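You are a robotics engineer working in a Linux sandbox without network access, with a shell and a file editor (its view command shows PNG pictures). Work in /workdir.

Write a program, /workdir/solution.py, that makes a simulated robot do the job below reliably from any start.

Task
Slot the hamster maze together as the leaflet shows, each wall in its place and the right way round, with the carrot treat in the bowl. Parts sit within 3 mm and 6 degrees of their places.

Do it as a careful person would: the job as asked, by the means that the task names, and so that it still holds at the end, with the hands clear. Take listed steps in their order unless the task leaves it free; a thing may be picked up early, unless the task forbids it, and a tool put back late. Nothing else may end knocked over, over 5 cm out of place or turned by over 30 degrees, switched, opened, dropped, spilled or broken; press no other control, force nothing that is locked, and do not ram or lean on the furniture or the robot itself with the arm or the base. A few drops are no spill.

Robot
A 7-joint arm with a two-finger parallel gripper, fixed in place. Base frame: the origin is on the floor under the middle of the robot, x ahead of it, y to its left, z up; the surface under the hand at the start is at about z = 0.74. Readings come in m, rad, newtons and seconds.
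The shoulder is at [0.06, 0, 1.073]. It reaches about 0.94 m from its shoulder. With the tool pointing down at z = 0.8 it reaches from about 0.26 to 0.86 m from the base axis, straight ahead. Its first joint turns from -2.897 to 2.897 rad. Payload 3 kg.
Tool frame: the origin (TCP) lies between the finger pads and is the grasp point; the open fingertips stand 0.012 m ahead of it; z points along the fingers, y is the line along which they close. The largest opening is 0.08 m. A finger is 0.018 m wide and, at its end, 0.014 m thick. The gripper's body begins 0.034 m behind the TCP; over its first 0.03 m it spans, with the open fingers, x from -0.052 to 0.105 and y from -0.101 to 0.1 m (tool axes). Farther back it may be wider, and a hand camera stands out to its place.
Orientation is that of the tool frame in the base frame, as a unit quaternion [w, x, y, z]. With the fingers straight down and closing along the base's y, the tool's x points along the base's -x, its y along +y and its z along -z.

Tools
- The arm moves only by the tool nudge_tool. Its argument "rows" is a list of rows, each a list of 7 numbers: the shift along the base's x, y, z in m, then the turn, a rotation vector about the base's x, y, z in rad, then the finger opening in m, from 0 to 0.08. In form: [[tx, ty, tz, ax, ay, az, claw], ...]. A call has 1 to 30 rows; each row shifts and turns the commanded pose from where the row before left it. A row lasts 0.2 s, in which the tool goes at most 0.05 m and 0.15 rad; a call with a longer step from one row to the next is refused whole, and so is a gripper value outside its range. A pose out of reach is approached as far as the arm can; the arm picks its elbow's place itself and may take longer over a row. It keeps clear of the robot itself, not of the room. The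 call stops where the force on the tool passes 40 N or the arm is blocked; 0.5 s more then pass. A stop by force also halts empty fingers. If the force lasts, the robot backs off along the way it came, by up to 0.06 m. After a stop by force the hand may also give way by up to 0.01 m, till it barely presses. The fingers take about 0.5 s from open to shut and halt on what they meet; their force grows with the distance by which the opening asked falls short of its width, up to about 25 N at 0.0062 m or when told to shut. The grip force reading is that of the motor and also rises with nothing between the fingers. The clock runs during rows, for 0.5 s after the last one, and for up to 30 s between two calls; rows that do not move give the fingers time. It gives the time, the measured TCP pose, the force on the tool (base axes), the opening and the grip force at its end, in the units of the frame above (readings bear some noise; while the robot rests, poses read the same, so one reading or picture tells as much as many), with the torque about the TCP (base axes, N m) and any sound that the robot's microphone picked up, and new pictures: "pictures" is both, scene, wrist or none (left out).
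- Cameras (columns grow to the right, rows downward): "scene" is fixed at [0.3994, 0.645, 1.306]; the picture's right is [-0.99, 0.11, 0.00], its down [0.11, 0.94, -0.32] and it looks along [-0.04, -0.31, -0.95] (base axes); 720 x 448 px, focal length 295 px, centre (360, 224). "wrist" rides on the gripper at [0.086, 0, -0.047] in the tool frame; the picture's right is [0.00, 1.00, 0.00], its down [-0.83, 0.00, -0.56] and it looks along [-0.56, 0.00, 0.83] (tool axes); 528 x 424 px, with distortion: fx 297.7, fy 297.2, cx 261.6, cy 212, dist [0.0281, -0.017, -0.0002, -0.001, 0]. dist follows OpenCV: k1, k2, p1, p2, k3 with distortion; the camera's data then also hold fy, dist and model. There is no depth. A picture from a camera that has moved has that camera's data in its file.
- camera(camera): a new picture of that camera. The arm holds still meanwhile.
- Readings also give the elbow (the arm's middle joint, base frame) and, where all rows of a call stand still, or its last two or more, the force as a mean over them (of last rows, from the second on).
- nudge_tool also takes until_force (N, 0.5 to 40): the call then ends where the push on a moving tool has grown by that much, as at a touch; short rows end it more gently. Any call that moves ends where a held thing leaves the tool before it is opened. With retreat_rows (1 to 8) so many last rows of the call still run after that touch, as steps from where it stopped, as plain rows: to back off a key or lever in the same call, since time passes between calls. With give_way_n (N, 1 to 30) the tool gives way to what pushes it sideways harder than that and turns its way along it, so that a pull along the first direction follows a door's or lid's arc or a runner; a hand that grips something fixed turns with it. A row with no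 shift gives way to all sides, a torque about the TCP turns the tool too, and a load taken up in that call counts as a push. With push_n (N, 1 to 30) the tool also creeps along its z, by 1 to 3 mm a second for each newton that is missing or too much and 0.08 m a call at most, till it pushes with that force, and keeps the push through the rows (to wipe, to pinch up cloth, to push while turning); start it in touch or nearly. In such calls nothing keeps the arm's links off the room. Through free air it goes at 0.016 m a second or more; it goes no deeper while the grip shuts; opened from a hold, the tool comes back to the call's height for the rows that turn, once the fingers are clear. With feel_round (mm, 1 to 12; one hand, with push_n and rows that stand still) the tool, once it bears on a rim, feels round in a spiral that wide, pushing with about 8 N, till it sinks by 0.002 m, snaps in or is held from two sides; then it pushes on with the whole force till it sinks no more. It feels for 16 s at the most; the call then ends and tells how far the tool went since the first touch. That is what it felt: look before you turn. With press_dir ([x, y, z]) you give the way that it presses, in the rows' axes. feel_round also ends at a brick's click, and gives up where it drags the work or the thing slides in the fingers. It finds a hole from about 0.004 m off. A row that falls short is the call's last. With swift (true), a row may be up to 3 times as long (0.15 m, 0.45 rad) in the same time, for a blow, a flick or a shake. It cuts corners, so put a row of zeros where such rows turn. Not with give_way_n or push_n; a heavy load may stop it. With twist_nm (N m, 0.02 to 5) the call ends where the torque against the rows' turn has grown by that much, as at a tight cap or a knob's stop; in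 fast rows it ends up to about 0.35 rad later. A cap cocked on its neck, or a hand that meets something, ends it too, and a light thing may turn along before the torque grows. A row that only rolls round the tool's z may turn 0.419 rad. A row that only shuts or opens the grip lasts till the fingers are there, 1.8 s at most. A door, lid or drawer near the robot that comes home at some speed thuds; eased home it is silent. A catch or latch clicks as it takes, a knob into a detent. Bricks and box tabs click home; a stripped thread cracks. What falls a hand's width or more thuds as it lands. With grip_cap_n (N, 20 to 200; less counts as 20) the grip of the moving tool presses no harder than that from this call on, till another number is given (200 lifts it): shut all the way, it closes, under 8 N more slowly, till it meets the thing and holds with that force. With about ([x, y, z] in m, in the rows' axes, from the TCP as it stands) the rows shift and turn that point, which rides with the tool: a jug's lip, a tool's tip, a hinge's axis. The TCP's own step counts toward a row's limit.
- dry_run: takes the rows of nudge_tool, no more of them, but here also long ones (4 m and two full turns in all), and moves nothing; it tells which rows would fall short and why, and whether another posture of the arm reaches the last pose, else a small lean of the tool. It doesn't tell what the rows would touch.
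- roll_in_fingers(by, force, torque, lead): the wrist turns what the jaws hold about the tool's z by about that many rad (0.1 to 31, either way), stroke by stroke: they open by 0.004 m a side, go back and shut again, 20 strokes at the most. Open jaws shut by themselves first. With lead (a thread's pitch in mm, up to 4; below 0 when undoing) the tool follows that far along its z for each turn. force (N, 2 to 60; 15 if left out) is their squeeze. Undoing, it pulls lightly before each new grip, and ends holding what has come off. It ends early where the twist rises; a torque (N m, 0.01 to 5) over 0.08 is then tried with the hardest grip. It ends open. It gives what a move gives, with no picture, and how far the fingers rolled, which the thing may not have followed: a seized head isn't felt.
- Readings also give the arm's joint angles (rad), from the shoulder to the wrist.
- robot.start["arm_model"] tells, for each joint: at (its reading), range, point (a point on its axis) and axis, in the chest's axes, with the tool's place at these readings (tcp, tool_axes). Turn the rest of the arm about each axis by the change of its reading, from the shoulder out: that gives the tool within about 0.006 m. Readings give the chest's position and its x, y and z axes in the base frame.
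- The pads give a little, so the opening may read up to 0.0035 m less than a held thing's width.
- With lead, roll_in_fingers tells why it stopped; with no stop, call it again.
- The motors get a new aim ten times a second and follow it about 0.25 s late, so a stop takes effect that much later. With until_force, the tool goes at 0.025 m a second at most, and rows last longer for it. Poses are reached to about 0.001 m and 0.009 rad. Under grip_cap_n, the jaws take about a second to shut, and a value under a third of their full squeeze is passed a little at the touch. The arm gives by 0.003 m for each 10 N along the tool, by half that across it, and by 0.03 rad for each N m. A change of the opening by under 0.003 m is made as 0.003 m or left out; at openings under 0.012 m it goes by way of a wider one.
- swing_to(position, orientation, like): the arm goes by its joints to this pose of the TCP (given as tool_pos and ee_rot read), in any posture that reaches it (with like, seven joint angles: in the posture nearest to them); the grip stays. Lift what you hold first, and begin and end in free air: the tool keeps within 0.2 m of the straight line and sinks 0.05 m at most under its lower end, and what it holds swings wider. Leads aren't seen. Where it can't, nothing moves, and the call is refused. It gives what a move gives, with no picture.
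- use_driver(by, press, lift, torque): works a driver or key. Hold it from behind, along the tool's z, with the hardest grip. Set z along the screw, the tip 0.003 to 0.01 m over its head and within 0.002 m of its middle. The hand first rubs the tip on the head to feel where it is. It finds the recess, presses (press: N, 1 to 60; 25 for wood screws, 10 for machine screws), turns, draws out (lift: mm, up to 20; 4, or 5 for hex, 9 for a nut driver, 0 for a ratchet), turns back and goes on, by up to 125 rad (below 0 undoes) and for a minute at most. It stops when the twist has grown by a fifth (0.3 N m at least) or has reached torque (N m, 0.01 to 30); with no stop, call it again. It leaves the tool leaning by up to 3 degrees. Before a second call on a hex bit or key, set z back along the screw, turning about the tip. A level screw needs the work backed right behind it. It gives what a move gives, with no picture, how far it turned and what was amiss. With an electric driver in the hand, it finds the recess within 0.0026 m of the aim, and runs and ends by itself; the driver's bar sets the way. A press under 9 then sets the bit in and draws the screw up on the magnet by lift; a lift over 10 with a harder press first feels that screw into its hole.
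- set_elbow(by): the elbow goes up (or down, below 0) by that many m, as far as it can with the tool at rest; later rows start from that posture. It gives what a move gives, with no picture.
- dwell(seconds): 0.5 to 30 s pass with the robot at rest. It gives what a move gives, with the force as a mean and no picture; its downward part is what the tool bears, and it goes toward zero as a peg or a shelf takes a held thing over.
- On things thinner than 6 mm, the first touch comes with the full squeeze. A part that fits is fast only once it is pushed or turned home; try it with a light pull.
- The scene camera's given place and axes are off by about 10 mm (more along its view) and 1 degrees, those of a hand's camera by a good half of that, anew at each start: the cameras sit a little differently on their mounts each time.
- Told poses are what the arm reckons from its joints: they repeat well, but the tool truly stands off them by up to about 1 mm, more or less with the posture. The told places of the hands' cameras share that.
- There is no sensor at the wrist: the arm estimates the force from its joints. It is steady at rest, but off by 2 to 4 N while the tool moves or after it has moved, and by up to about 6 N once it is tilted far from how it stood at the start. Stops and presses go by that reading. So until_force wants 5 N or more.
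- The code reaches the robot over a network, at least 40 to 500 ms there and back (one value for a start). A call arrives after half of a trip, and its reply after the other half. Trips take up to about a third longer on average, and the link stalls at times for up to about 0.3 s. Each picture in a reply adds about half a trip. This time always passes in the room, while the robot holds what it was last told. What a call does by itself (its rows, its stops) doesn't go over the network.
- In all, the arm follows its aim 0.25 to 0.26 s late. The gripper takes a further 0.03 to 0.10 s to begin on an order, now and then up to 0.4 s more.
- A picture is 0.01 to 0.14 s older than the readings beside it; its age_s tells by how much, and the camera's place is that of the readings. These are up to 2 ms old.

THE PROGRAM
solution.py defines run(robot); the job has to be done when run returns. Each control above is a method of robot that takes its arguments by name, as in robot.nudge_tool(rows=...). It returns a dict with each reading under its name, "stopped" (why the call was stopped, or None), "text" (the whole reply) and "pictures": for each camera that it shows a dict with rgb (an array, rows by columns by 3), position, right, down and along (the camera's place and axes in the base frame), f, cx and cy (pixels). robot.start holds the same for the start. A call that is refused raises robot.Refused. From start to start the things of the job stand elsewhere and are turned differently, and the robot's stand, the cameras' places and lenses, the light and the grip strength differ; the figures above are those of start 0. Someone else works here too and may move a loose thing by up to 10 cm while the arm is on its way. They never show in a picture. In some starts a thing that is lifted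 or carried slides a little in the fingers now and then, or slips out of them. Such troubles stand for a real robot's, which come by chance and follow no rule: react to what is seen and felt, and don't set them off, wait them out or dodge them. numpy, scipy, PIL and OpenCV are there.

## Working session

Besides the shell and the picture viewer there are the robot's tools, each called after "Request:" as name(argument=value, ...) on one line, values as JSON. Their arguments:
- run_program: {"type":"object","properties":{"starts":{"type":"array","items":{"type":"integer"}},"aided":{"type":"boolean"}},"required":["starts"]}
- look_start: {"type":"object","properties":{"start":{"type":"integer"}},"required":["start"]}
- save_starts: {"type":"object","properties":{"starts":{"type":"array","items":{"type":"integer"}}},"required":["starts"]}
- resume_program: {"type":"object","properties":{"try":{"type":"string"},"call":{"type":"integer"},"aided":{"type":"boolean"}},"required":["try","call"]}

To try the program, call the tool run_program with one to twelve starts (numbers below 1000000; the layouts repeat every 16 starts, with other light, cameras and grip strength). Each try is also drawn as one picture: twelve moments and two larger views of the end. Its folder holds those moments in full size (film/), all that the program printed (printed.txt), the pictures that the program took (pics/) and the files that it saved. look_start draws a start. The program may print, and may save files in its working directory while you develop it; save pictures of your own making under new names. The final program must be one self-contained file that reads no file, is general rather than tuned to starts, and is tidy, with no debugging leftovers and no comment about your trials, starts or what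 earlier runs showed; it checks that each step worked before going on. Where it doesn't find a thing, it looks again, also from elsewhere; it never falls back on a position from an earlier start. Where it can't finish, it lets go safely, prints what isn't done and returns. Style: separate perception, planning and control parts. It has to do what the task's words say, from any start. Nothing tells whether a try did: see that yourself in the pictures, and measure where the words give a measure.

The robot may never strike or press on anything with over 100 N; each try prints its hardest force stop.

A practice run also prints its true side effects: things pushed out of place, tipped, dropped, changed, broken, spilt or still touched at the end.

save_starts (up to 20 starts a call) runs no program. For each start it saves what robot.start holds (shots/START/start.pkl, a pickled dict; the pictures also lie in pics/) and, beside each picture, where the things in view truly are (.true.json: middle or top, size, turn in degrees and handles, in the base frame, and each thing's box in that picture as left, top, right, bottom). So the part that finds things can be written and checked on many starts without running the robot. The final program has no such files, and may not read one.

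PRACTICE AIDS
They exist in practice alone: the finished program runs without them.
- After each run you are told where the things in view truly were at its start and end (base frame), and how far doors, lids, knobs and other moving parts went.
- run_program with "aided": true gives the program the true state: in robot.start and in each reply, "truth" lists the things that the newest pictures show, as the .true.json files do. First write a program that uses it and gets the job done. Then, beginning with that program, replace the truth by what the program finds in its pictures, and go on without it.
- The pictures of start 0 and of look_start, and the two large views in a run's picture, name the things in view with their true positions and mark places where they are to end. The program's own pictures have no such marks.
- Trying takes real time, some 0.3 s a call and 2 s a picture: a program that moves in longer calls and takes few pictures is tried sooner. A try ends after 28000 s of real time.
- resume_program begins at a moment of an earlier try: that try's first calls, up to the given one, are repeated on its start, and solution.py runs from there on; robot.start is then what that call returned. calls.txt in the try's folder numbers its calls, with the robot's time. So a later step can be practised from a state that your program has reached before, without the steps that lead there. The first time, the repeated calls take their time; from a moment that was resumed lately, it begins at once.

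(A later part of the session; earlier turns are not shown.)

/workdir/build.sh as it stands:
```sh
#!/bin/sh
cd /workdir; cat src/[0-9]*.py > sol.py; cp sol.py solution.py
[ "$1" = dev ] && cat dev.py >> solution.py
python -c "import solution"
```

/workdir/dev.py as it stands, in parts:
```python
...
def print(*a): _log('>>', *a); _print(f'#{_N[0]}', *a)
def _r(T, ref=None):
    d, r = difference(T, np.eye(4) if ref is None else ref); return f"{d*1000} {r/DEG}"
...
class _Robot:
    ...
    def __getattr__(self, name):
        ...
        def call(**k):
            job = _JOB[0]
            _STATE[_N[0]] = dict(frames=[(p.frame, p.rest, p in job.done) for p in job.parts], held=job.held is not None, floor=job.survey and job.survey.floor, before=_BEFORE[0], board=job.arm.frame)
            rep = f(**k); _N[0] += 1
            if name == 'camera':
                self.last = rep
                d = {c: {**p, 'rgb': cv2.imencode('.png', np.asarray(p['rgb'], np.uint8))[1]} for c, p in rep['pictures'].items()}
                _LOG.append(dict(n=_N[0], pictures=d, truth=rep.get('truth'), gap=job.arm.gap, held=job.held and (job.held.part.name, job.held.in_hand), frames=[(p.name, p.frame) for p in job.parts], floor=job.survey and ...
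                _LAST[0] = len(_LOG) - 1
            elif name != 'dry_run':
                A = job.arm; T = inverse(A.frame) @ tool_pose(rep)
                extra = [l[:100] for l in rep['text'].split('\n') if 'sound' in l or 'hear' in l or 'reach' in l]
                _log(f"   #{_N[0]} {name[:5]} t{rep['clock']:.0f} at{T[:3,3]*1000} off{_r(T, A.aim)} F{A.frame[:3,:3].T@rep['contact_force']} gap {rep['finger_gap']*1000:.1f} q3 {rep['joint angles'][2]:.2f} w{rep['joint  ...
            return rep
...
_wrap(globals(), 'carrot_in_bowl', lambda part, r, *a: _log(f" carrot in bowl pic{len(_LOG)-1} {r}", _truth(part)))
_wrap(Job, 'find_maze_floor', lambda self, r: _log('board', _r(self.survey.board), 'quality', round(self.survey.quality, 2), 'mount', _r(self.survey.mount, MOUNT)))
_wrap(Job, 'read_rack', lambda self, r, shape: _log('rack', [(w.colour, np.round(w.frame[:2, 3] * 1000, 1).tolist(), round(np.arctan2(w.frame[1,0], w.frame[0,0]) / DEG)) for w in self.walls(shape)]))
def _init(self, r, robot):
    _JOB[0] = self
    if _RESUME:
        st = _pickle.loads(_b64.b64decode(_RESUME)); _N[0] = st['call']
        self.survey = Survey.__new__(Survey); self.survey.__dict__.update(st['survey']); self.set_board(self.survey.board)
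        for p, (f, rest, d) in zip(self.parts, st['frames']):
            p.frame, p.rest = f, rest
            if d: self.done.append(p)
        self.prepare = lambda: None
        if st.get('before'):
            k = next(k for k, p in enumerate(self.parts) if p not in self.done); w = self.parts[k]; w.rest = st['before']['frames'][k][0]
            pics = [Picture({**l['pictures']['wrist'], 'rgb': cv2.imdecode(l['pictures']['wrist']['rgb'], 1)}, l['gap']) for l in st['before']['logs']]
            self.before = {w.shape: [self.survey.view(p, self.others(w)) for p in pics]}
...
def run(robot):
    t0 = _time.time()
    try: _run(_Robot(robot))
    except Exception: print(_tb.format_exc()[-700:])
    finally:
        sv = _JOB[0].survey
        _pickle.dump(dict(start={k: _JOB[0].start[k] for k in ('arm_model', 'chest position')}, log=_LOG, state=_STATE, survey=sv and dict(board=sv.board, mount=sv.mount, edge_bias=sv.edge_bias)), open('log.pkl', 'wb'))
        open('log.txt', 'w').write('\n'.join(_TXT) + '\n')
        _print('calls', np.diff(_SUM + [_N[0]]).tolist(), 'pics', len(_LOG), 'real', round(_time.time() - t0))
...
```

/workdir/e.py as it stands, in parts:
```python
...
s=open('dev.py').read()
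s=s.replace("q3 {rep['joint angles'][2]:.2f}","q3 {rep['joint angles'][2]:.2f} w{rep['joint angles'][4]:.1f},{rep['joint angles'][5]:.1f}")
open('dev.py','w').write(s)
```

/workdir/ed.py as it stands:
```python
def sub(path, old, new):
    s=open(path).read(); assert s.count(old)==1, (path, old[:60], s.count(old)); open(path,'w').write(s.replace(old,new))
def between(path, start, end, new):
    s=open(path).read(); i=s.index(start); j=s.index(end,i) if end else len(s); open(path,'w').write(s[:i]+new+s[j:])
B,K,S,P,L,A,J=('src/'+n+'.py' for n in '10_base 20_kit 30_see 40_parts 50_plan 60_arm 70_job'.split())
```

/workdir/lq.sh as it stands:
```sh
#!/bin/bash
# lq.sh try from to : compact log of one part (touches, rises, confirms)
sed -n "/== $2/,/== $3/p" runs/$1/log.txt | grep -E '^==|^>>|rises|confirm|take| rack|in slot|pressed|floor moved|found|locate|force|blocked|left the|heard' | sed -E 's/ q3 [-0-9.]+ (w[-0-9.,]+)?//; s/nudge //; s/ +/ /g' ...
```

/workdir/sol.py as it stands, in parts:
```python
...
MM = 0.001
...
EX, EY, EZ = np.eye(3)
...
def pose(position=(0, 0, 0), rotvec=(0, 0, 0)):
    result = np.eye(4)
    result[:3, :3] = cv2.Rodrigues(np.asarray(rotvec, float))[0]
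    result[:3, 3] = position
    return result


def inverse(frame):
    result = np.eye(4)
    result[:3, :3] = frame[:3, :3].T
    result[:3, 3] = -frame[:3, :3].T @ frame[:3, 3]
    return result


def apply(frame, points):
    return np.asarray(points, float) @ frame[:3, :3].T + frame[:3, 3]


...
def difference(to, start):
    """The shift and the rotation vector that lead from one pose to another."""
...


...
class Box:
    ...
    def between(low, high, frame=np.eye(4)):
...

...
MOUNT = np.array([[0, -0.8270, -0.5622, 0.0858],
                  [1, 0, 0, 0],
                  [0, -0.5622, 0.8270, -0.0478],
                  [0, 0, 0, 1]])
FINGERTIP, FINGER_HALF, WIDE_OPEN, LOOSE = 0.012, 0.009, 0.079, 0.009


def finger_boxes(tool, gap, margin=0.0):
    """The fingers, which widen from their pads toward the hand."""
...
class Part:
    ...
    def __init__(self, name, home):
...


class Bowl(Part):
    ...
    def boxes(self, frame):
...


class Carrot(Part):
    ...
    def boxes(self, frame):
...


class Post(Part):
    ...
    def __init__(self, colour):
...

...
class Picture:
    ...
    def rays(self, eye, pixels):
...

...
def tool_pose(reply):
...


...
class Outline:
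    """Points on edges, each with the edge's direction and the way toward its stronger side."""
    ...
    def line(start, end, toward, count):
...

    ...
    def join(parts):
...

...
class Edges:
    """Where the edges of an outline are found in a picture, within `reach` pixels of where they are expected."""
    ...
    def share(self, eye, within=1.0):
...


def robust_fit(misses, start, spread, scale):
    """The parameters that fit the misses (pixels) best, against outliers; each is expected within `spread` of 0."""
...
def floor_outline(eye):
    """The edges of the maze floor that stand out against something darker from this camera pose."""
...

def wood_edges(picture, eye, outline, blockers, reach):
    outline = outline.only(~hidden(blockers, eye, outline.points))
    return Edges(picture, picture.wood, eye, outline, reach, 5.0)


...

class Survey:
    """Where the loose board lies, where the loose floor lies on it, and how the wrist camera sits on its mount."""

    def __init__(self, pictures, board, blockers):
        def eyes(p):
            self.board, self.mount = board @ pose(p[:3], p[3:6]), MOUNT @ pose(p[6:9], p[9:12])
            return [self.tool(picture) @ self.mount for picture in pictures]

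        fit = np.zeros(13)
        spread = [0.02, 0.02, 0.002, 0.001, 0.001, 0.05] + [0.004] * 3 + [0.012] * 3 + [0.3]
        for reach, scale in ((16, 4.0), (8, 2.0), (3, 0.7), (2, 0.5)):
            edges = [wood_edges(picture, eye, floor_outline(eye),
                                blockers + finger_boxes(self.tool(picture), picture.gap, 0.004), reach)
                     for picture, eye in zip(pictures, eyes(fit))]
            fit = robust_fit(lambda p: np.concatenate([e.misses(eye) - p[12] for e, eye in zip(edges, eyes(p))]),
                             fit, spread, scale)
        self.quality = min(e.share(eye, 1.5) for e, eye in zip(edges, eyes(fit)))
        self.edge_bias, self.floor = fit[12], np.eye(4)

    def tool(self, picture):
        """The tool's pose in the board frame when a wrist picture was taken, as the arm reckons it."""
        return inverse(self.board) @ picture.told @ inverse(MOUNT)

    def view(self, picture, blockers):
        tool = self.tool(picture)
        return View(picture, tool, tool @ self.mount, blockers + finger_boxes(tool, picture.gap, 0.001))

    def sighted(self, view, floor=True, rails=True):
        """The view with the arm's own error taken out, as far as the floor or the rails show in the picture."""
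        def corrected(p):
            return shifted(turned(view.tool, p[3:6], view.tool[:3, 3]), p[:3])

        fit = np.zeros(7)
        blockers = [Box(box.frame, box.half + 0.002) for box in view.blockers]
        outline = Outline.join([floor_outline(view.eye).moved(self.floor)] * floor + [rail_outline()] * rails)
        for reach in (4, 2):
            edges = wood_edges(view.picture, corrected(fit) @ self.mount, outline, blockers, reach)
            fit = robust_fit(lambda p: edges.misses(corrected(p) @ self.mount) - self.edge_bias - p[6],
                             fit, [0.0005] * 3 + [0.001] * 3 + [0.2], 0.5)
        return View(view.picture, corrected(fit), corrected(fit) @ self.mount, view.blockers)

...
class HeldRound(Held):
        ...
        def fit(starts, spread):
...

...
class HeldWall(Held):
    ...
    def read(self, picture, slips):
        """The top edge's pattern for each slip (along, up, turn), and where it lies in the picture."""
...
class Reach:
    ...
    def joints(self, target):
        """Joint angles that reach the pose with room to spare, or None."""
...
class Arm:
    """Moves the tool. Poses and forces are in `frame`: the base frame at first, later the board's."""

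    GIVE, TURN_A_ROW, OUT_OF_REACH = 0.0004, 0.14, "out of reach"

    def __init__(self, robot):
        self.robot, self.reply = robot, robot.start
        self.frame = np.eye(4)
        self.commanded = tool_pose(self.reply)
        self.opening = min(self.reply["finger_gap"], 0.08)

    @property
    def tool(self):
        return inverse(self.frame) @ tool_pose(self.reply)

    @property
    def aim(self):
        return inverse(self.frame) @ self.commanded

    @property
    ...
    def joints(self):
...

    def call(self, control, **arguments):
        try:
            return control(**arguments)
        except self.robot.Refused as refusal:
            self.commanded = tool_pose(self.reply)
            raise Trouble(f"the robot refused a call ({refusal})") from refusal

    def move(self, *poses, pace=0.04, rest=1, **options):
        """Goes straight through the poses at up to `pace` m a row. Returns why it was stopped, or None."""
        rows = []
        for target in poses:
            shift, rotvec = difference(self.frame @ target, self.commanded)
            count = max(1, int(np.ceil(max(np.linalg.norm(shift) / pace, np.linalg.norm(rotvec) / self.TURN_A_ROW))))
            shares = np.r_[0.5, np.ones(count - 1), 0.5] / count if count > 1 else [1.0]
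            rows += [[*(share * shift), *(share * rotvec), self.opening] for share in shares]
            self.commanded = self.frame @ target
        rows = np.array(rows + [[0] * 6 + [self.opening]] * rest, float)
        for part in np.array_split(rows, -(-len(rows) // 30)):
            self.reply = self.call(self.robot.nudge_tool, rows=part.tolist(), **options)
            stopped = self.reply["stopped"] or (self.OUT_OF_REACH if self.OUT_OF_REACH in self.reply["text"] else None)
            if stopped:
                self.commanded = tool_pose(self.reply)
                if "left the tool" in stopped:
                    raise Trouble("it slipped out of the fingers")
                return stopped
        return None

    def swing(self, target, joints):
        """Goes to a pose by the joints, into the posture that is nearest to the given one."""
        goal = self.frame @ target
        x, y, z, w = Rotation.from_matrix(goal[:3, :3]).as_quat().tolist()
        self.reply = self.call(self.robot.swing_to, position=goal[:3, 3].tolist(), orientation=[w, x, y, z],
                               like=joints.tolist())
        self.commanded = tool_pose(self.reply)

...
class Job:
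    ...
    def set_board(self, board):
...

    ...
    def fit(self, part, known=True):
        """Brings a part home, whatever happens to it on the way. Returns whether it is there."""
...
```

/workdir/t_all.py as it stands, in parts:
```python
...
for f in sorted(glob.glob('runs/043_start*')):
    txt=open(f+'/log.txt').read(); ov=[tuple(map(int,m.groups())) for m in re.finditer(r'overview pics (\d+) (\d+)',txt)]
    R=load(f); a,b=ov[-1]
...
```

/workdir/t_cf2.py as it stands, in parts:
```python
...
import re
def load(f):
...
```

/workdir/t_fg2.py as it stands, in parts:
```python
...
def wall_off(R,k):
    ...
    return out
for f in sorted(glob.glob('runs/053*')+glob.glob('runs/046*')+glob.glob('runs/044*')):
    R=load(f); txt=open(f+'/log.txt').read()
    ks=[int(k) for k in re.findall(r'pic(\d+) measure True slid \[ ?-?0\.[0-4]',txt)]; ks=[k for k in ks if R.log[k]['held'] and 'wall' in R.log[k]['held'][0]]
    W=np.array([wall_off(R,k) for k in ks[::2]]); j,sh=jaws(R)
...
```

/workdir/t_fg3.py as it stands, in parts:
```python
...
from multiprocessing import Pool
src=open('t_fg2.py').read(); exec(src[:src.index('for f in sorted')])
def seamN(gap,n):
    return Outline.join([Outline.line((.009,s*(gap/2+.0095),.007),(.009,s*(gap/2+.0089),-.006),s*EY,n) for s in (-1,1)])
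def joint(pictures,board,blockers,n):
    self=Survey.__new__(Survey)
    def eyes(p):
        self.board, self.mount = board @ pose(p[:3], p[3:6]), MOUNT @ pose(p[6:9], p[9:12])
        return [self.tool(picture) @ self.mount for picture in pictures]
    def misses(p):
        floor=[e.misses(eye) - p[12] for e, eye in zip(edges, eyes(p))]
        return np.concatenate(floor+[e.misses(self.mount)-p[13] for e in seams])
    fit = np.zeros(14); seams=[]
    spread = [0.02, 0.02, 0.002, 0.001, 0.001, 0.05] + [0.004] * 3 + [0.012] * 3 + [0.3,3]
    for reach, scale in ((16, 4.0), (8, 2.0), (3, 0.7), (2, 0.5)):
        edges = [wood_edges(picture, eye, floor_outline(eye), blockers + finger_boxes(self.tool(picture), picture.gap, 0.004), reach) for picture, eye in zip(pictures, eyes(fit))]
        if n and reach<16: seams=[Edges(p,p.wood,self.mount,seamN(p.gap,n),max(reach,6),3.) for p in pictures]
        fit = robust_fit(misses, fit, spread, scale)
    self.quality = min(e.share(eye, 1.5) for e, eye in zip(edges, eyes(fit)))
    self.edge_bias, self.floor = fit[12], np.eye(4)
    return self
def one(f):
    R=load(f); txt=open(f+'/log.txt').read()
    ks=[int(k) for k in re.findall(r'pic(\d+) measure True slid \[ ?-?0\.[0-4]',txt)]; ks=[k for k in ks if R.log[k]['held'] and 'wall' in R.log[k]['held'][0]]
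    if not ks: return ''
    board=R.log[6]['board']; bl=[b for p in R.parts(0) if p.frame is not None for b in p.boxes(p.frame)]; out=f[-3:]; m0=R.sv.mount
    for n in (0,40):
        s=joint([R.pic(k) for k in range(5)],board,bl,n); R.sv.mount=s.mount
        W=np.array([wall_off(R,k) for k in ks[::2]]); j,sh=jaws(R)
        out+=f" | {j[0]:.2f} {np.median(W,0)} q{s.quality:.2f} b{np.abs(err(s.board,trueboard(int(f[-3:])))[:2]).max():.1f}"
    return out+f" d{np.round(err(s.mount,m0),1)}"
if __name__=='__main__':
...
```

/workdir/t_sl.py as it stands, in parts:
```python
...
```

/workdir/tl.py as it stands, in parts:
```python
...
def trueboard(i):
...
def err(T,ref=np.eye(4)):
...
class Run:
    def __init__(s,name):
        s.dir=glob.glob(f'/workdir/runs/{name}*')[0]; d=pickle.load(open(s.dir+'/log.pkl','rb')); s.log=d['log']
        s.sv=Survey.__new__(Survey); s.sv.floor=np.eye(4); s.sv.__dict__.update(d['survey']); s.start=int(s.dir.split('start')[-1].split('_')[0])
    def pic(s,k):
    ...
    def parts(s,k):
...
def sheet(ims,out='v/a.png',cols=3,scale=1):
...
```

```bash
cd /workdir; python - <<'E'
s=open('t_fg3.py').read()
s=s.replace("def joint(","""def tips(gap,n):
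    return Outline.join([Outline.line((.009,s*(gap/2+.002),.0087),(.009,s*(gap/2+.008),.0087),EZ,n) for s in (-1,1)])
def joint(""")
s=s.replace("for e in seams])","for e in seams]+[e.misses(self.mount)-p[14] for e in ends])").replace("np.zeros(14); seams=[]","np.zeros(15); seams=ends=[]").replace("[0.3,3]","[0.3,3,3]")
s=s.replace("        fit = robust_fit(misses","        if n and reach<16: ends=[Edges(p,p.wood,self.mount,tips(p.gap,n//2),max(reach,6),3.) for p in pictures]\n        fit = robust_fit(misses")
s=s.replace("    return self\n","    self.fit=fit; self.sh=[np.mean(np.abs(np.concatenate([e.misses(self.mount)-fit[k] for e in E]))<.5) for E,k in ((seams,13),(ends,14))] if n else 0\n    return self\n")
s=s.replace("""b{np.abs(err(s.board,trueboard(int(f[-3:])))[:2]).max():.1f}\"""","""yaw{err(s.board,trueboard(int(f[-3:])))[5]:.2f}\"""")
s=s.replace("""f" d{np.round(err(s.mount,m0),1)}\"""","""f" d{np.round(err(s.mount,m0),1)} {s.fit[13:]} {np.array(s.sh)}\"""")
open('t_fg3.py','w').write(s)
E
OMP_NUM_THREADS=1 python t_fg3.py | sed -E 's/ +/ /g'
```

```text
179 | 0.33 [0.35 0.35] q0.93 yaw0.04 | 0.02 [0.05 0.05] q0.94 yaw0.03 d[-0.4 0.7 0.3 0.1 0. 0. ] [ 0.81 -0.01] [0.49 0.58]
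184 | 0.40 [0.37 0.37] q0.92 yaw0.01 | 0.00 [-0.08 -0.05] q0.95 yaw-0.02 d[-0.5 0.6 0.2 0.1 0.1 0. ] [ 0.29 -0.08] [0.49 0.77]
185 | 0.53 [1.35 0.25] q0.92 yaw0.01 | 0.02 [ 0.85 -0.35] q0.92 yaw-0.02 d[-0.6 0.6 0.3 0.1 0.1 0.1] [-0.14 -2.74] [0.43 0.88]
186 | 0.04 [-0. 1.15] q0.94 yaw-0.06 | -0.03 [-0.05 -0.1 ] q0.94 yaw-0.05 d[-0.1 0.3 0.1 0.1 0. -0. ] [1.31 1.04] [0.58 0.86]
187 | -0.03 [-0.15 -0.2 ] q0.89 yaw0.07 | -0.02 [-0.15 -0.2 ] q0.90 yaw0.04 d[ 0.1 0.2 0. 0. -0. 0. ] [0.57 0.31] [0.52 0.85]
188 | 0.33 [0.42 0.37] q0.95 yaw0.02 | 0.02 [0.12 0.15] q0.93 yaw-0.02 d[-0.3 0.5 0.1 0.1 0.1 0.1] [0.83 1.79] [0.52 0.54]
189 | 0.63 [0.45 0.45] q0.92 yaw0.05 | 0.03 [-0.2 -0.25] q0.92 yaw0.04 d[-0.8 0.6 0.4 0.1 0.1 0.1] [ 1.2 -0.67] [0.51 0.74]
190 | 1.29 [0.85 0.55] q0.81 yaw0.01 | -0.01 [-0.55 -0.9 ] q0.78 yaw-0.00 d[-1.6 1.5 2. 0.2 0.2 0.1] [3.59 0.1 ] [0.61 0.36]
191 | -0.08 [-0.2 -0.1] q0.80 yaw-0.02 | -0.02 [-0.1 -0. ] q0.79 yaw-0.04 d[ 0.1 0.4 0.1 0.1 -0. 0. ] [ 0.61 -0.59] [0.5 0.88]
192 | -0.02 [-0.1 -0. ] q0.90 yaw-0.07 | -0.02 [-0. 0.05] q0.92 yaw-0.09 d[ 0.1 0.5 0.2 0.1 -0. 0. ] [0.51 0.14] [0.5 0.89]
193 | 0.22 [0.27 0.25] q0.96 yaw-0.04 | -0.00 [0.07 0.05] q0.95 yaw-0.08 d[-0.2 0.5 0.2 0.1 0. 0. ] [ 0.17 -0.15] [0.48 0.89]
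194 | -0.33 [-0.35 -0.25] q0.84 yaw-0.11 | -0.01 [0.05 0.15] q0.82 yaw-0.12 d[ 0.5 0.3 0. 0.1 -0.1 -0. ] [0.66 0.91] [0.58 0.94]
151 | -0.54 [-0.55 -0.3 ] q0.75 yaw-0.09 | -0.02 [0.05 0.32] q0.77 yaw-0.08 d[ 0.7 -0.1 -0.4 -0. -0.1 -0.1] [-0.29 0.86] [0.54 0.67]
152 | -0.28 [-0.18 -0.2 ] q0.81 yaw-0.06 | -0.02 [0.1 0.07] q0.82 yaw-0.05 d[ 0.4 0.3 -0. 0.1 -0.1 -0. ] [0.47 1.16] [0.54 0.93]
157 | 0.32 [0.05 0.1 ] q0.92 yaw0.02 | -0.03 [-0.35 -0.35] q0.92 yaw0.02 d[-0.4 0.5 0.2 0.1 0.1 0. ] [1.24 0.21] [0.59 0.71]
161 | 0.34 [0.15 0.2 ] q0.94 yaw-0.04 | -0.01 [-0.2 -0.2] q0.94 yaw-0.05 d[-0.4 0.6 0.2 0.1 0.1 0. ] [ 0.65 -1.62] [0.48 0.97]
164 | 0.10 [0.3 0.3] q0.89 yaw-0.08 | 0.01 [0.2 0.25] q0.90 yaw-0.10 d[-0.1 0.4 0.1 0.1 0. 0. ] [-0.05 1.13] [0.45 0.89]
170 | 0.29 [0.25 0.3 ] q0.93 yaw-0.03 | 0.01 [-0.05 -0.05] q0.90 yaw-0.04 d[-0.4 0.6 0.2 0.1 0.1 0. ] [0.73 0.79] [0.51 0.79]
171 | 0.45 [0.35 0.4 ] q0.81 yaw-0.03 | 0.02 [-0.15 -0.15] q0.86 yaw-0.04 d[-0.6 0.8 0.3 0.1 0.1 0. ] [0.95 0.75] [0.47 0.93]
```

```bash
cd /workdir; cat > t_fg4.py <<'E'
from t_sl import *
import sys
ims=[]
for f in ('runs/053_start190','runs/053_start189'):
    R=load(f); board=R.log[6]['board']; bl=[b for p in R.parts(0) if p.frame is not None for b in p.boxes(p.frame)]
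    pics=[R.pic(k) for k in range(5)]; s=Survey(pics,board,bl); print(f,pics[0].focal,pics[0].centre,pics[0].dist,err(s.board,trueboard(int(f[-3:]))))
    for p in pics:
        v=s.view(p,bl); e=wood_edges(p,v.eye,floor_outline(v.eye),v.blockers,3); m=e.misses(v.eye)-s.edge_bias
        w=s.sighted(v,rails=False); e2=wood_edges(p,w.eye,floor_outline(v.eye),v.blockers,3)
        print('  ',err(v.tool),'%.2f %.2f'%(np.median(abs(m)),np.median(abs(e2.misses(w.eye)-s.edge_bias))),e.sought,len(m),'sighted',err(w.tool,v.tool))
        if f[-3:]=='190':
            im=p.rgb.copy()
            for q,n,d in zip(e.pixels,e.normals,m): cv2.line(im,tuple(int(x) for x in q),tuple(int(x) for x in q+n*d*20),(255,0,255),1)
            ims.append(im)
sheet(ims,cols=3)
E
python t_fg4.py
```

```text
runs/053_start190 [297.7 297.2] [261.6 212. ] [ 0.03 -0.02 -0.   -0.    0.  ] [-1.41 -0.01  1.28  0.1  -0.04  0.01]
   [  -4.47  -36.35  223.32  121.88 -122.15   10.81] 0.12 0.10 392 377 sighted [-0.07  0.34  0.08  0.06  0.02  0.02]
   [ 111.43   10.51  187.58  113.33 -113.84   25.21] 0.20 0.10 299 291 sighted [-0.14  0.08  0.21  0.09  0.04  0.1 ]
   [-108.6    10.77  188.36  113.2  -113.77   25.32] 0.31 0.13 308 292 sighted [-0.06 -0.24 -0.44  0.13  0.06  0.12]
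   [  15.21  -17.99  146.83 -179.79    0.13   -0.17] 0.29 0.13 303 275 sighted [-2.41 -0.39  0.28 -0.13  0.18 -0.06]
   [ -7.17 -27.69 146.13 -68.67 166.35  -0.06] 0.25 0.09 327 310 sighted [ 0.85  0.47 -0.19 -0.01 -0.11 -0.07]
runs/053_start189 [297.7 297.2] [261.6 212. ] [ 0.03 -0.02 -0.   -0.    0.  ] [-0.81  0.46  0.42  0.02  0.07  0.05]
   [   3.08  -40.1   223.94  121.9  -122.38   10.72] 0.09 0.09 392 384 sighted [-0.07 -0.12 -0.05 -0.02  0.   -0.  ]
   [ 109.2     9.1   188.92  113.57 -113.49   25.18] 0.11 0.08 301 293 sighted [-0.23  0.04  0.25  0.01  0.04  0.01]
   [-110.91    8.9   188.96  113.56 -113.49   25.16] 0.12 0.08 307 300 sighted [-0.06 -0.07 -0.18  0.02  0.03  0.02]
   [ 12.49 -19.24 146.98 179.91  -0.14   0.44] 0.13 0.08 300 290 sighted [-0.33 -0.07  0.18 -0.02  0.04 -0.03]
   [ -10.52  -28.23  146.7    68.49 -166.19   -0.07] 0.14 0.07 330 321 sighted [ 0.2  -0.04 -0.18 -0.04 -0.   -0.02]
```

View /workdir/v/a.png

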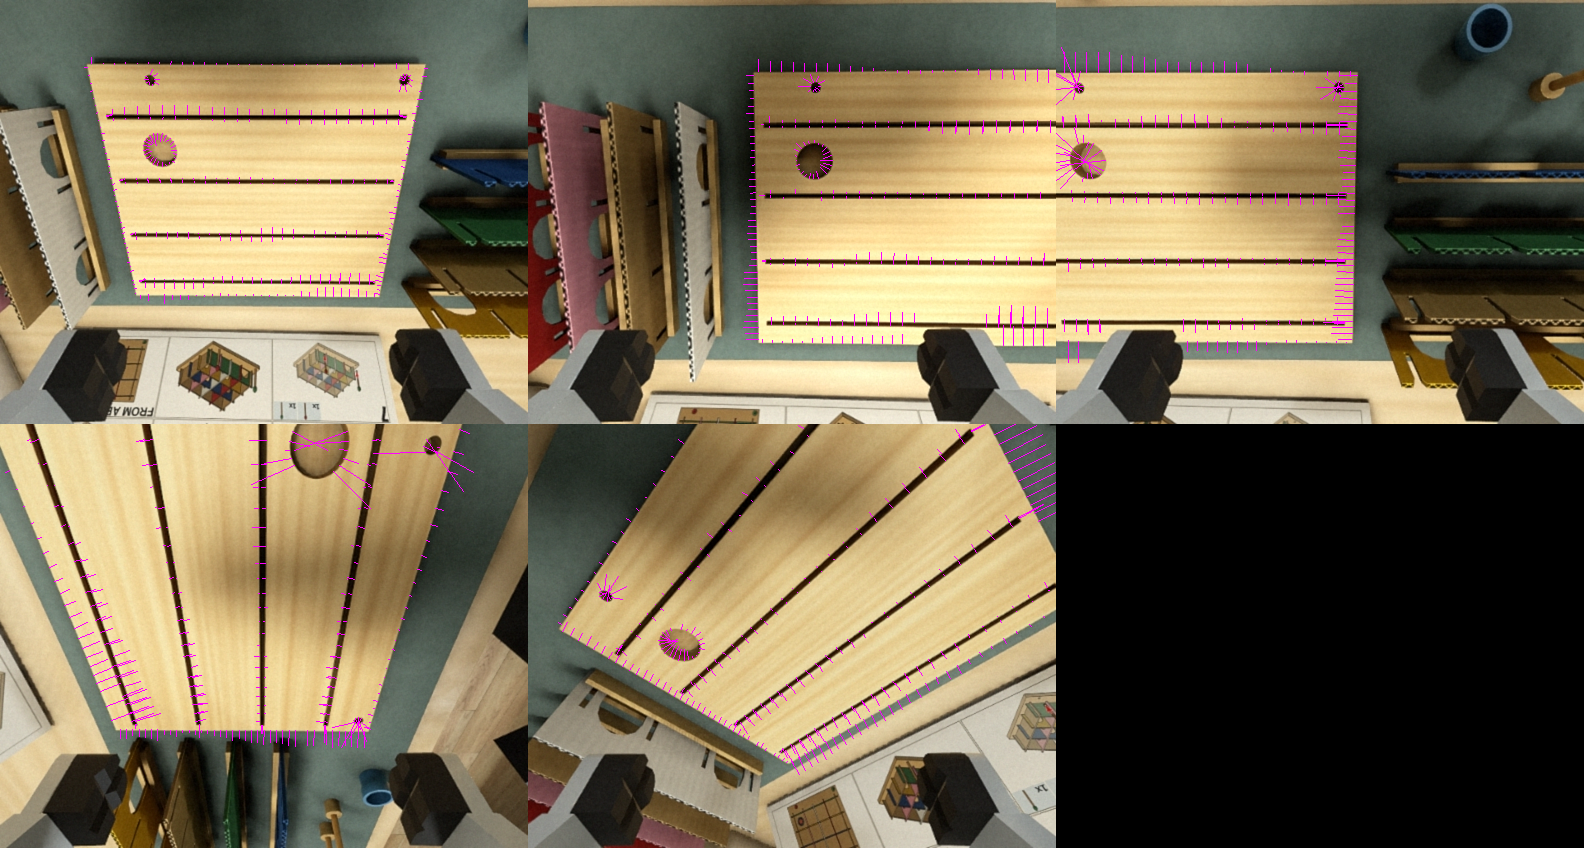

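```bash
cd /workdir; head -14 runs/053_start190/log.txt | cut -c1-140 | sed -E 's/ +/ /g'; cat > t_fg5.py <<'E'
from t_sl import *
import warnings; warnings.simplefilter('ignore')
from multiprocessing import Pool
def one(f):
    R=load(f); m=R.sv.mount; out=[]
    for z in np.arange(-8,9,2)*MM:
        r=[]
        for k in range(5):
            p=R.pic(k); o=Outline.join([Outline.line((.009,s*(p.gap/2+.0092),z-.0005),(.009,s*(p.gap/2+.0092),z+.0005),s*EY,1) for s in (-1,1)])
            e=Edges(p,p.wood,m,o,8,3.)
            if len(e.points)==2:
                q=p.rays(m,e.pixels); P=m[:3,3]+q*((.009-m[0,3])/q[:,:1]); r.append([(P[1,1]-P[0,1]-p.gap)/2,P[:,2].mean()])
        out.append(np.median(r,0) if r else [np.nan]*2)
    for y in np.arange(1,14,2)*MM:
        r=[]
        for k in range(5):
            p=R.pic(k); o=Outline.join([Outline.line((.009,s*(p.gap/2+y-.0005),.0087),(.009,s*(p.gap/2+y+.0005),.0087),EZ,1) for s in (-1,1)])
            e=Edges(p,p.wood,m,o,8,3.)
            if len(e.points)==2:
                q=p.rays(m,e.pixels); P=m[:3,3]+q*((.009-m[0,3])/q[:,:1]); r.append([(P[1,1]-P[0,1]-p.gap)/2,P[:,2].mean()])
        out.append(np.median(r,0) if r else [np.nan]*2)
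    return out
if __name__=='__main__':
    fs=sorted(glob.glob('runs/053*')+glob.glob('runs/04[346]*'))
    A=np.array(Pool(4).map(one,fs))*1000
    print(np.nanmedian(A,0).T); print(np.nanstd(A,0).T)
E
OMP_NUM_THREADS=1 python t_fg5.py; ./lq.sh 053_start190 "brown long" "green long" | tail -12
```

```text
 #1 nudge t4 at[ 0.4 -30.6 224.4] off[ 0.4 -0.2 -0. ] [-0.1 -0.1 -0.2] F[ 1.9 1.2 -1.2] gap 80.0 q3 -0.04 w-0.0,1.1 
 #3 nudge t8 at[110.3 9. 188.7] off[ 0.3 -0. -0.9] [ 0.2 -0.1 -0.2] F[ 0.1 0.1 -1.8] gap 80.0 q3 -0.09 w-0.1,1.5 
 #5 nudge t11 at[-109.9 9.3 189.2] off[ 0.1 0.3 -0.4] [-0.1 -0.2 -0.3] F[ 2.7 2. -2.6] gap 80.0 q3 0.03 w-0.1,1.5 
 #7 nudge t15 at[ 13.9 -19.8 148. ] off[0.7 0.2 0. ] [ 0.1 -0.1 -0. ] F[ 0.2 2.5 -2.5] gap 80.0 q3 0.17 w-0.1,0.7 
 #9 nudge t20 at[ -8.5 -29.5 147.2] off[ 0.9 -0.2 -0.8] [-0. 0. -0.2] F[ 1.9 1.2 -1.8] gap 80.0 q3 -0.12 w0.0,0.7 
board [593.7 274.6 766.3] [ 0.1 -0.1 -45. ] quality 0.82 mount [-4. 2.5 6.1] [ 0.4 0.2 -0.1]
 #11 nudge t25 at[217. -69. 300.3] off[ 0.8 -1.1 -0.3] [ 0.1 -0. -0.3] F[ 2.2 1.6 -2.3] gap 80.0 q3 -0.11 w0.2,1.5 
 #13 nudge t28 at[ 41.9 38. 307.7] off[ 0.4 -0.1 -0.9] [ 0.2 -0.3 -0.1] F[ 2.5 1.2 -0.6] gap 80.0 q3 -0.13 w-0.3,1.6 
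 overview pics 5 6
 #15 nudge t32 at[226.7 -0.9 147.1] off[ 0.9 -0.9 -0.1] [-0.2 -0. -0.3] F[ 2.3 0.6 -0.2] gap 80.0 q3 -0.32 w0.2,1.0 
 in slot pic7 [185. 16.1 -16. ]
 in slot pic7 [320. 16.3 -16. ]
 in slot pic7 [365. 16.3 -16. ]
 in slot pic7 [230. 16.1 -16. ]
[[ 8.94  9.33  9.32  9.32  9.31  9.31  9.3   9.3   9.15  1.06  3.07  5.09  7.11  8.94 11.12 13.3 ]
 [-8.11 -5.95 -3.95 -1.95  0.05  2.05  4.04  6.05  7.98  8.85  8.87  8.93  8.95  8.58  8.95  9.23]]
[[0.37 0.41 0.35 0.34 0.34 0.34 0.34 0.39 0.2  0.2  0.21 0.22 0.22 0.15 0.41 0.26]
 [0.17 0.19 0.17 0.18 0.18 0.18 0.19 0.22 0.1  0.49 0.5  0.49 0.46 0.32 0.88 0.5 ]]
 rack
 rises [13.8 14. ]
>> brown long wall: it slid in the fingers
 in slot pic54 [-305.2 61. -16. ]
 found pic54 c[-305.2 61. 25. ] yaw 0.0 roll 0.0 pitch -0.0 
 take c[-305.2 61. 25. ] yaw 0.0 roll 0.0 pitch -0.0 hold [ 0. 0. 62.] lean -0 
 rises [11.8 11.5]
 rises [11.7 11.6]
 rises [10.8 12.2]
 rises [-0.3 -0.5]
 confirm pic67 brown long wall 0.71 c[ 0.2 101. 29.1] yaw 0.1 roll 0.2 pitch 0.1 
== green long wall (call 189)
```

```bash
cd /workdir; ./lq.sh 053_start190 "white cross" "zzz" | grep -v "in slot\|found\| take" | tr '\n' '|' | sed 's/rises //g; s/cross wall//g; s/ in the fingers//g' | cut -c1-1800; echo; for r in 053_start191 053_start192 053_start188 046_start163 044_start152 044_start153; do echo $r; grep -B3 "slid in the" runs/$r/log.txt | grep -v "^--" | grep -E "measure|rises|TOUCH" | sed -E 's/ +/ /g' | cut -c1-90; done
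```

```text
== white  (call 478)| floor moved [-2.2 -1.9 0. ] [0. 0. 0.5]| [48.4 44.9]| [41. 35.9]| [41. 35.]| [59.3 70.2]| [47.8 39.9]| [48.8 38.1]|>> white : it slid| rack| [14.3 14. ]| [14.1 13.8]| [14. 13.9]| [12.5 13.8]| [14.2 13.6]| [14.1 13.5]| [-0. -0.7]| floor moved [-3.5 -4.8 0. ] [0. 0. 0.2]| [30.9 33.8]| [28.7 33.6]| [28. 33.4]|>> white : it slid| rack| [13.5 14.1]| [ 0.1 -0.1]| [28.7 34. ]| [14.7 18.3]| [14.7 8.4]| [ 6.6 -0.8]| confirm pic229 white  0.47 c[-1.3 8.4 37.9] yaw 89.5 roll -0.3 pitch 2.0 | pressed c[-3.5 6.2 38.8] yaw 90.2 roll 0.0 pitch -0.0| confirm pic231 white  0.46 c[-3.4 5.7 38.8] yaw 90.1 roll 2.5 pitch 0.1 | pressed c[-3.5 6.2 38.8] yaw 90.2 roll 0.0 pitch -0.0| confirm pic233 white  0.49 c[-3.1 5.2 38.5] yaw 90.1 roll 2.4 pitch 0.0 | pressed c[-3.5 6.2 38.5] yaw 90.2 roll 0.0 pitch -0.0| confirm pic235 white  0.45 c[-2.8 6. 38.2] yaw 90.3 roll 1.6 pitch 0.1 | #695 t1066 at[ -3.5 -54.5 81.4] off[-0.2 -0.7 3.4] [ 0. -0.2 -0.4] F[ 1.6 1.3 -0.4] gap 0.0 row 8: the force on the tool passed its limit| pressed c[-3.5 6.2 35. ] yaw 90.2 roll 0.0 pitch -0.0| confirm pic237 white  0.63 c[-3.1 7.5 34.8] yaw 90.2 roll 0.1 pitch 0.0 |== red  (call 706)| [36.1 35.8]| [35.4 34.8]| [36.1 36.3]| [36.1 35.9]| [50.1 52.8]| [25.6 48.4]| [24.5 48.2]|>> red : it slid| rack| [-0. 0.3]| [43.6 49.1]| [26. 47.7]| [24.9 46.5]| [23.2 46.5]|>> red : it slid| rack| [-0.2 -0.3]| [24.1 48. ]| [21.7 47. ]| [21.2 46.6]| [45.6 53.4]|>> red : it slid| rack| [0.3 0.1]| [38.4 42.7]| [12.5 17.8]| [ 8.3 17.3]| [ 6.6 17.1]| confirm pic316 red  0.30 c[-61.6 5.2 46.7] yaw 89.7 roll 1.1 pitch -3.0 | pressed c[-63.5 6. 41.5] yaw 90.2 roll 0.0 pitch -0.0| confirm pic318 red  0.24 c[-62.9 5.9 41.2] yaw 90.4 roll 0.7 pitch -0.1 | locate pic322 0.44 c[-62.9 7.2 45.9] yaw 91.0 roll 3.4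 pitch -2.0|

053_start191
 pic91 measure False slid [0. 0. 0.] [0. 0. 0.]
 pic101 measure False slid [0. 0. 0.] [0. 0. 0.]
053_start192
 pic80 measure False slid [0. 0. 0.] [0. 0. 0.]
053_start188
 pic50 measure False slid [0. 0. 0.] [0. 0. 0.]
046_start163
 pic64 measure False slid [0. 0. 0.] [0. 0. 0.]
044_start152
 pic40 measure False slid [0. 0. 0.] [0. 0. 0.]
044_start153
 pic54 measure False slid [0. 0. 0.] [0. 0. 0.]
```

```bash
cd /workdir; cp sol.py old_sol.py; python - <<'E'
from ed import *
sub(K,"FINGERTIP, FINGER_HALF, WIDE_OPEN, LOOSE = 0.012, 0.009, 0.079, 0.009\n","FINGERTIP, FINGER_HALF, WIDE_OPEN, LOOSE = 0.012, 0.009, 0.079, 0.009\nPAD_THICKNESS, PAD_END = 0.0093, 0.0089\n")
sub(S,"def wood_edges(",'''def pad_outline(gap):
    """The dark finger pads as the wrist camera sees them: where each joins its finger, and where it ends."""
    lines = []
    for side in (-1, 1):
        back, (inner, outer) = side * (gap / 2 + PAD_THICKNESS), side * (gap / 2 + np.array([0.001, 0.008]))
        lines += [Outline.line((FINGER_HALF, back, -0.006), (FINGER_HALF, back, 0.006), side * EY, 16),
                  Outline.line((FINGER_HALF, inner, PAD_END), (FINGER_HALF, outer, PAD_END), EZ, 8)]
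    return Outline.join(lines)


def wood_edges(''')
between(S,"    def __init__(self, pictures, board, blockers):","    def tool(self, picture):",'''    def __init__(self, pictures, board, blockers):
        """Fits the floor's edges and the finger pads in all pictures, allowing for the arm's own error in each."""
        def eyes(p):
            self.board, self.mount = board @ pose(p[:3], p[3:6]), MOUNT @ pose(p[6:9], p[9:12])
            return [self.tool(picture) @ pose(error[:3], error[3:]) @ self.mount
                    for picture, error in zip(pictures, p[13:].reshape(-1, 6))]

        def misses(p):
            floor = [e.misses(eye) - p[12] for e, eye in zip(edges, eyes(p))]
            return np.concatenate(floor + [e.misses(self.mount) for e in pads])

        spread = [0.02, 0.02, 0.002, 0.001, 0.001, 0.05] + [0.004] * 3 + [0.012] * 3 + [0.3] + ARM_ERROR * len(pictures)
        fit = np.zeros(len(spread))
        for reach, scale in ((16, 4.0), (8, 2.0), (3, 0.7), (2, 0.5)):
            edges = [wood_edges(picture, eye, floor_outline(eye),
                                blockers + finger_boxes(self.tool(picture), picture.gap, 0.004), reach)
                     for picture, eye in zip(pictures, eyes(fit))]
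            pads = [Edges(picture, picture.wood, self.mount, pad_outline(picture.gap), 3 * reach, 3.0)
                    for picture in pictures if reach < 8]
            fit = robust_fit(misses, fit, spread, scale)
        self.quality = min(e.share(eye, 1.5) for e, eye in zip(edges, eyes(fit)))
        self.edge_bias, self.floor = fit[12], np.eye(4)

''')
sub(S,"class Survey:","ARM_ERROR = [0.0005] * 3 + [0.001] * 3\n\n\nclass Survey:")
sub(S,"fit, [0.0005] * 3 + [0.001] * 3 + [0.2], 0.5)","fit, ARM_ERROR + [0.2], 0.5)")
E
./build.sh dev; cat > t_fg6.py <<'E'
from t_sl import *
import re,sys,warnings,old_sol; warnings.simplefilter('ignore')
from multiprocessing import Pool
src=open('t_fg2.py').read(); exec(src[:src.index('for f in sorted')])
def one(f):
    R=load(f); txt=open(f+'/log.txt').read(); n=int(f[-3:])
    ks=[int(k) for k in re.findall(r'pic(\d+) measure True slid \[ ?-?0\.[0-4]',txt)]; ks=[k for k in ks if R.log[k]['held'] and 'wall' in R.log[k]['held'][0]]
    if not ks: return None
    board=R.log[6]['board']; bl=[b for p in R.parts(0) if p.frame is not None for b in p.boxes(p.frame)]; out=[]
    ov=[int(k) for m in re.findall(r'overview pics (\d+) (\d+)',txt)[:2] for k in m]
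    for cls in (old_sol.Survey,Survey):
        t=time.process_time(); s=cls([R.pic(k) for k in range(5)],board@pose((.001,-.001,0),.003*EZ),bl); t=time.process_time()-t; R.sv.mount=s.mount
        W=np.median([wall_off(R,k) for k in ks[::2]],0)
        c=[]
        for k in ov+ks[:3]:
            v=s.view(R.pic(k),[b for p in R.parts(k) if p.frame is not None for b in p.boxes(p.frame)]); w=s.sighted(v); q=np.zeros(3) if k in ov else apply(v.tool,.06*EZ)
            c.append(np.linalg.norm((apply(w.eye@inverse(v.eye),q)-q)[:2])*1000)
        out.append([*W,s.quality,np.linalg.norm(err(s.board,trueboard(n))[:2]),err(s.board,trueboard(n))[2],err(s.board,trueboard(n))[5],max(c[:4]),max(c[4:]),t])
    return n,np.array(out)
if __name__=='__main__':
    res=[r for r in Pool(4).map(one,sorted(glob.glob('runs/053*')+glob.glob('runs/04[346]*'))) if r]
    pickle.dump(res,open('fg6.pkl','wb'))
    A=np.array([r[1] for r in res]); print('near far q bxy bz yaw ovcorr heldcorr t')
    for nm,fn in (('median abs',np.median),('p90',lambda a,axis:np.percentile(a,90,axis=axis)),('max',np.max),('min',np.min)): print(nm,fn(abs(A),axis=0))
    for n,o in res:
        if abs(o[:,:2]).max()>.4: print(n,*o)
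E
OMP_NUM_THREADS=1 python t_fg6.py
```

```text
near far q bxy bz yaw ovcorr heldcorr t
median abs [[0.15 0.2  0.91 0.43 0.61 0.04 0.45 0.3  0.37]
 [0.07 0.1  0.92 0.41 0.53 0.1  0.59 0.24 1.07]]
p90 [[0.44 0.43 0.94 0.91 1.13 0.08 0.64 0.54 0.39]
 [0.2  0.26 0.96 0.67 0.97 0.19 0.92 0.49 1.18]]
max [[1.3  0.73 0.96 1.47 1.95 0.12 1.59 1.42 0.53]
 [0.9  0.73 0.97 1.26 1.55 0.62 3.09 0.62 1.39]]
min [[0.   0.   0.75 0.06 0.   0.   0.28 0.02 0.32]
 [0.   0.   0.76 0.1  0.01 0.02 0.23 0.01 0.93]]
146 [0.15 0.3  0.93 0.65 1.03 0.02 0.34 0.39 0.36] [ 0.2   0.5   0.92  0.59  0.33 -0.11  0.84  0.62  0.94]
151 [-0.55 -0.3   0.75  0.91  0.27 -0.08  0.64  0.78  0.45] [-0.1  -0.05  0.76  0.36  0.02  0.09  0.64  0.24  1.15]
165 [ 0.15 -0.45  0.93  0.43  1.28 -0.02  0.63  0.27  0.38] [-0.4  -0.7   0.96  0.39  0.75 -0.05  0.5   0.23  1.12]
168 [ 0.15 -0.73  0.94  0.65  0.1  -0.11  0.5   0.13  0.37] [ 0.07 -0.73  0.96  0.72  0.01 -0.19  0.71  0.25  1.12]
185 [1.3  0.25 0.93 0.55 0.21 0.01 0.43 0.36 0.38] [ 0.9  -0.15  0.95  0.17  0.64 -0.19  0.76  0.15  1.13]
188 [0.42 0.37 0.95 0.22 1.06 0.02 0.74 0.39 0.38] [ 0.2   0.27  0.95  0.35  0.88 -0.24  0.58  0.2   1.12]
189 [0.45 0.45 0.92 0.93 0.42 0.05 0.49 0.39 0.39] [ 0.05  0.15  0.95  0.57  0.72 -0.15  0.94  0.46  1.15]
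190 [0.8  0.5  0.8  1.39 1.21 0.01 1.59 1.42 0.53] [ 0.15  0.25  0.94  0.16  0.5  -0.62  3.09  0.39  1.17]
```

```bash
cd /workdir; python - <<'E'
from ed import *
between(S,"class Survey:","    def view(self, picture, blockers):",'''class Survey:
    """Where the loose board lies, where the loose floor lies on it, and how the hand and its camera truly stand.

    `hand` is the tool's steady offset from its told pose, and `mount` the camera's pose on the tool.
    """

    def __init__(self, pictures, board, blockers):
        """Fits the floor's edges and the finger pads in all pictures, allowing for the arm's own error in each."""
        def eyes(p):
            board_error, hand, mount_error, *errors = (pose(q[:3], q[3:]) for q in p[1:].reshape(-1, 6))
            self.board, self.hand, self.mount = board @ board_error, hand, MOUNT @ mount_error
            return [self.tool(picture) @ error @ self.mount for picture, error in zip(pictures, errors)]

        def misses(p):
            floor = [e.misses(eye) - p[0] for e, eye in zip(edges, eyes(p))]
            return np.concatenate(floor + [e.misses(self.mount) for e in pads])

        spread = [0.3] + BOARD_ERROR + HAND_ERROR + MOUNT_ERROR + ARM_ERROR * len(pictures)
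        fit = np.zeros(len(spread))
        for reach, scale in ((16, 4.0), (8, 2.0), (3, 0.7), (2, 0.5)):
            edges = [wood_edges(picture, eye, floor_outline(eye),
                                blockers + finger_boxes(self.tool(picture), picture.gap, 0.004), reach)
                     for picture, eye in zip(pictures, eyes(fit))]
            pads = [Edges(picture, picture.wood, self.mount, pad_outline(picture.gap), 3 * reach, 3.0)
                    for picture in pictures if reach < 8]
            fit = robust_fit(misses, fit, spread, scale)
        self.quality = min(e.share(eye, 1.5) for e, eye in zip(edges, eyes(fit)))
        self.edge_bias, self.floor = fit[0], np.eye(4)

    def tool(self, picture):
        """The tool's pose in the board frame when a wrist picture was taken, going by the arm's joints."""
        return inverse(self.board) @ picture.told @ inverse(MOUNT) @ self.hand

''')
sub(S,"ARM_ERROR = [0.0005] * 3 + [0.001] * 3\n","""# How far poses may be off: m along x, y, z and rad about them.
BOARD_ERROR, MOUNT_ERROR = [0.02, 0.02, 0.002, 0.001, 0.001, 0.05], [0.004] * 3 + [0.012] * 3
HAND_ERROR, ARM_ERROR = [0.001] * 5 + [0.006], [0.0005] * 3 + [0.001] * 3
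""")
sub(A,'''    """Moves the tool. Poses and forces are in `frame`: the base frame at first, later the board's."""
''','''    """Moves the tool. Poses and forces are in `frame`: the base frame at first, later the board's.

    `hand` is the tool's steady offset from its told pose. `commanded` is a told pose in the base frame.
    """
''')
sub(A,"        self.frame = np.eye(4)\n","        self.frame = self.hand = np.eye(4)\n")
sub(A,"return inverse(self.frame) @ tool_pose(self.reply)\n","return inverse(self.frame) @ tool_pose(self.reply) @ self.hand\n")
sub(A,"return inverse(self.frame) @ self.commanded\n","return inverse(self.frame) @ self.commanded @ self.hand\n")
sub(A,"    def call(self, control","    def as_told(self, target):\n        return self.frame @ target @ inverse(self.hand)\n\n    def call(self, control")
sub(A,"""        for target in poses:
            shift, rotvec = difference(self.frame @ target, self.commanded)
""","""        for goal in map(self.as_told, poses):
            shift, rotvec = difference(goal, self.commanded)
""")
sub(A,"            self.commanded = self.frame @ target\n","            self.commanded = goal\n")
sub(A,"        goal = self.frame @ target\n","        goal = self.as_told(target)\n")
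sub(J,"""            self.set_board(self.survey.board)
            if self.survey.quality > 0.65:
""","""            self.set_board(self.survey.board)
            if self.survey.quality > 0.65:
                arm.hand = self.survey.hand
""")
s=open('dev.py').read()
s=s.replace("mount=sv.mount,","mount=sv.mount, hand=sv.hand,").replace("_r(self.survey.mount, MOUNT)))","_r(self.survey.mount, MOUNT), 'hand', _r(self.survey.hand)))")
s=s.replace("self.survey.__dict__.update(st['survey']);","self.survey.hand = np.eye(4); self.survey.__dict__.update(st['survey']); self.arm.hand = self.survey.hand;")
s=s.replace("T = inverse(A.frame) @ tool_pose(rep)\n","T = inverse(A.frame) @ tool_pose(rep) @ A.hand\n")
open('dev.py','w').write(s)
for f in ('t_cf2.py','tl.py'):
    s=open(f).read().replace("sv.floor=np.eye(4);","sv.floor=np.eye(4); SELF.sv.hand=np.eye(4);").replace("SELF","R" if f[1]=='_' else "s"); open(f,'w').write(s)
s=open('t_fg6.py').read().replace("max(c[4:]),t])","max(c[4:]),t]); h=err(getattr(s,'hand',np.eye(4)))").replace("return n,np.array(out)","return n,np.array(out),h").replace("for n,o in res:","H=np.array([r[2] for r in res]); print('hand',H.mean(0),H.std(0),abs(H).max(0))\n    for n,o,h in res:").replace("print(n,*o)","print(n,o[1],h)")
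open('t_fg6.py','w').write(s)
E
./build.sh dev; OMP_NUM_THREADS=1 python t_fg6.py; grep -n "tool_pose\|\.commanded" src/[2-57]*.py
```

```text
near far q bxy bz yaw ovcorr heldcorr t
median abs [[0.15 0.2  0.91 0.43 0.61 0.04 0.45 0.3  0.37]
 [0.07 0.1  0.92 0.39 0.61 0.07 0.54 0.27 1.18]]
p90 [[0.44 0.43 0.94 0.91 1.13 0.08 0.64 0.54 0.42]
 [0.23 0.42 0.96 0.75 1.01 0.12 0.78 0.41 1.41]]
max [[1.3  0.73 0.96 1.47 1.95 0.12 1.59 1.42 0.49]
 [0.9  0.75 0.97 1.13 1.68 0.48 2.75 0.53 1.9 ]]
min [[0.   0.   0.75 0.06 0.   0.   0.28 0.02 0.3 ]
 [0.   0.   0.75 0.11 0.01 0.   0.28 0.03 1.01]]
hand [-0.04  0.15 -0.06  0.02 -0.01 -0.03] [0.11 0.09 0.18 0.01 0.   0.09] [0.33 0.32 0.55 0.03 0.02 0.4 ]
146 [ 0.2   0.5   0.92  0.65  0.76 -0.07  0.69  0.46  1.18] [ 0.07  0.08 -0.44  0.02 -0.01 -0.05]
151 [-0.15 -0.15  0.75  0.4   0.11  0.02  0.48  0.32  1.52] [-0.15 -0.01 -0.13  0.01 -0.01  0.12]
165 [-0.05 -0.75  0.96  0.27  1.05 -0.05  0.54  0.23  1.35] [ 0.06  0.18 -0.3   0.01 -0.    0.01]
168 [ 0.07 -0.73  0.95  0.61  0.11 -0.15  0.6   0.16  1.13] [-0.05  0.18 -0.12  0.02 -0.   -0.03]
169 [ 0.3   0.65  0.84  0.8   0.1  -0.1   0.6   0.16  1.9 ] [-0.12  0.12  0.55  0.03 -0.01 -0.4 ]
185 [ 0.9  -0.15  0.95  0.39  0.53 -0.1   0.55  0.24  1.12] [ 0.16  0.24  0.15  0.03 -0.01 -0.09]
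188 [ 0.22  0.3   0.96  0.24  0.95 -0.12  0.31  0.27  1.21] [ 0.07  0.12 -0.05  0.03 -0.01 -0.14]
189 [ 0.05  0.15  0.96  0.77  0.74 -0.09  0.77  0.17  1.26] [-0.11  0.27 -0.05  0.01 -0.01 -0.07]
190 [ 0.15  0.25  0.92  0.26  0.69 -0.48  2.75  0.41  1.08] [-0.07 -0.08 -0.22  0.03 -0.01 -0.16]
src/30_see.py:52:def tool_pose(reply):
```

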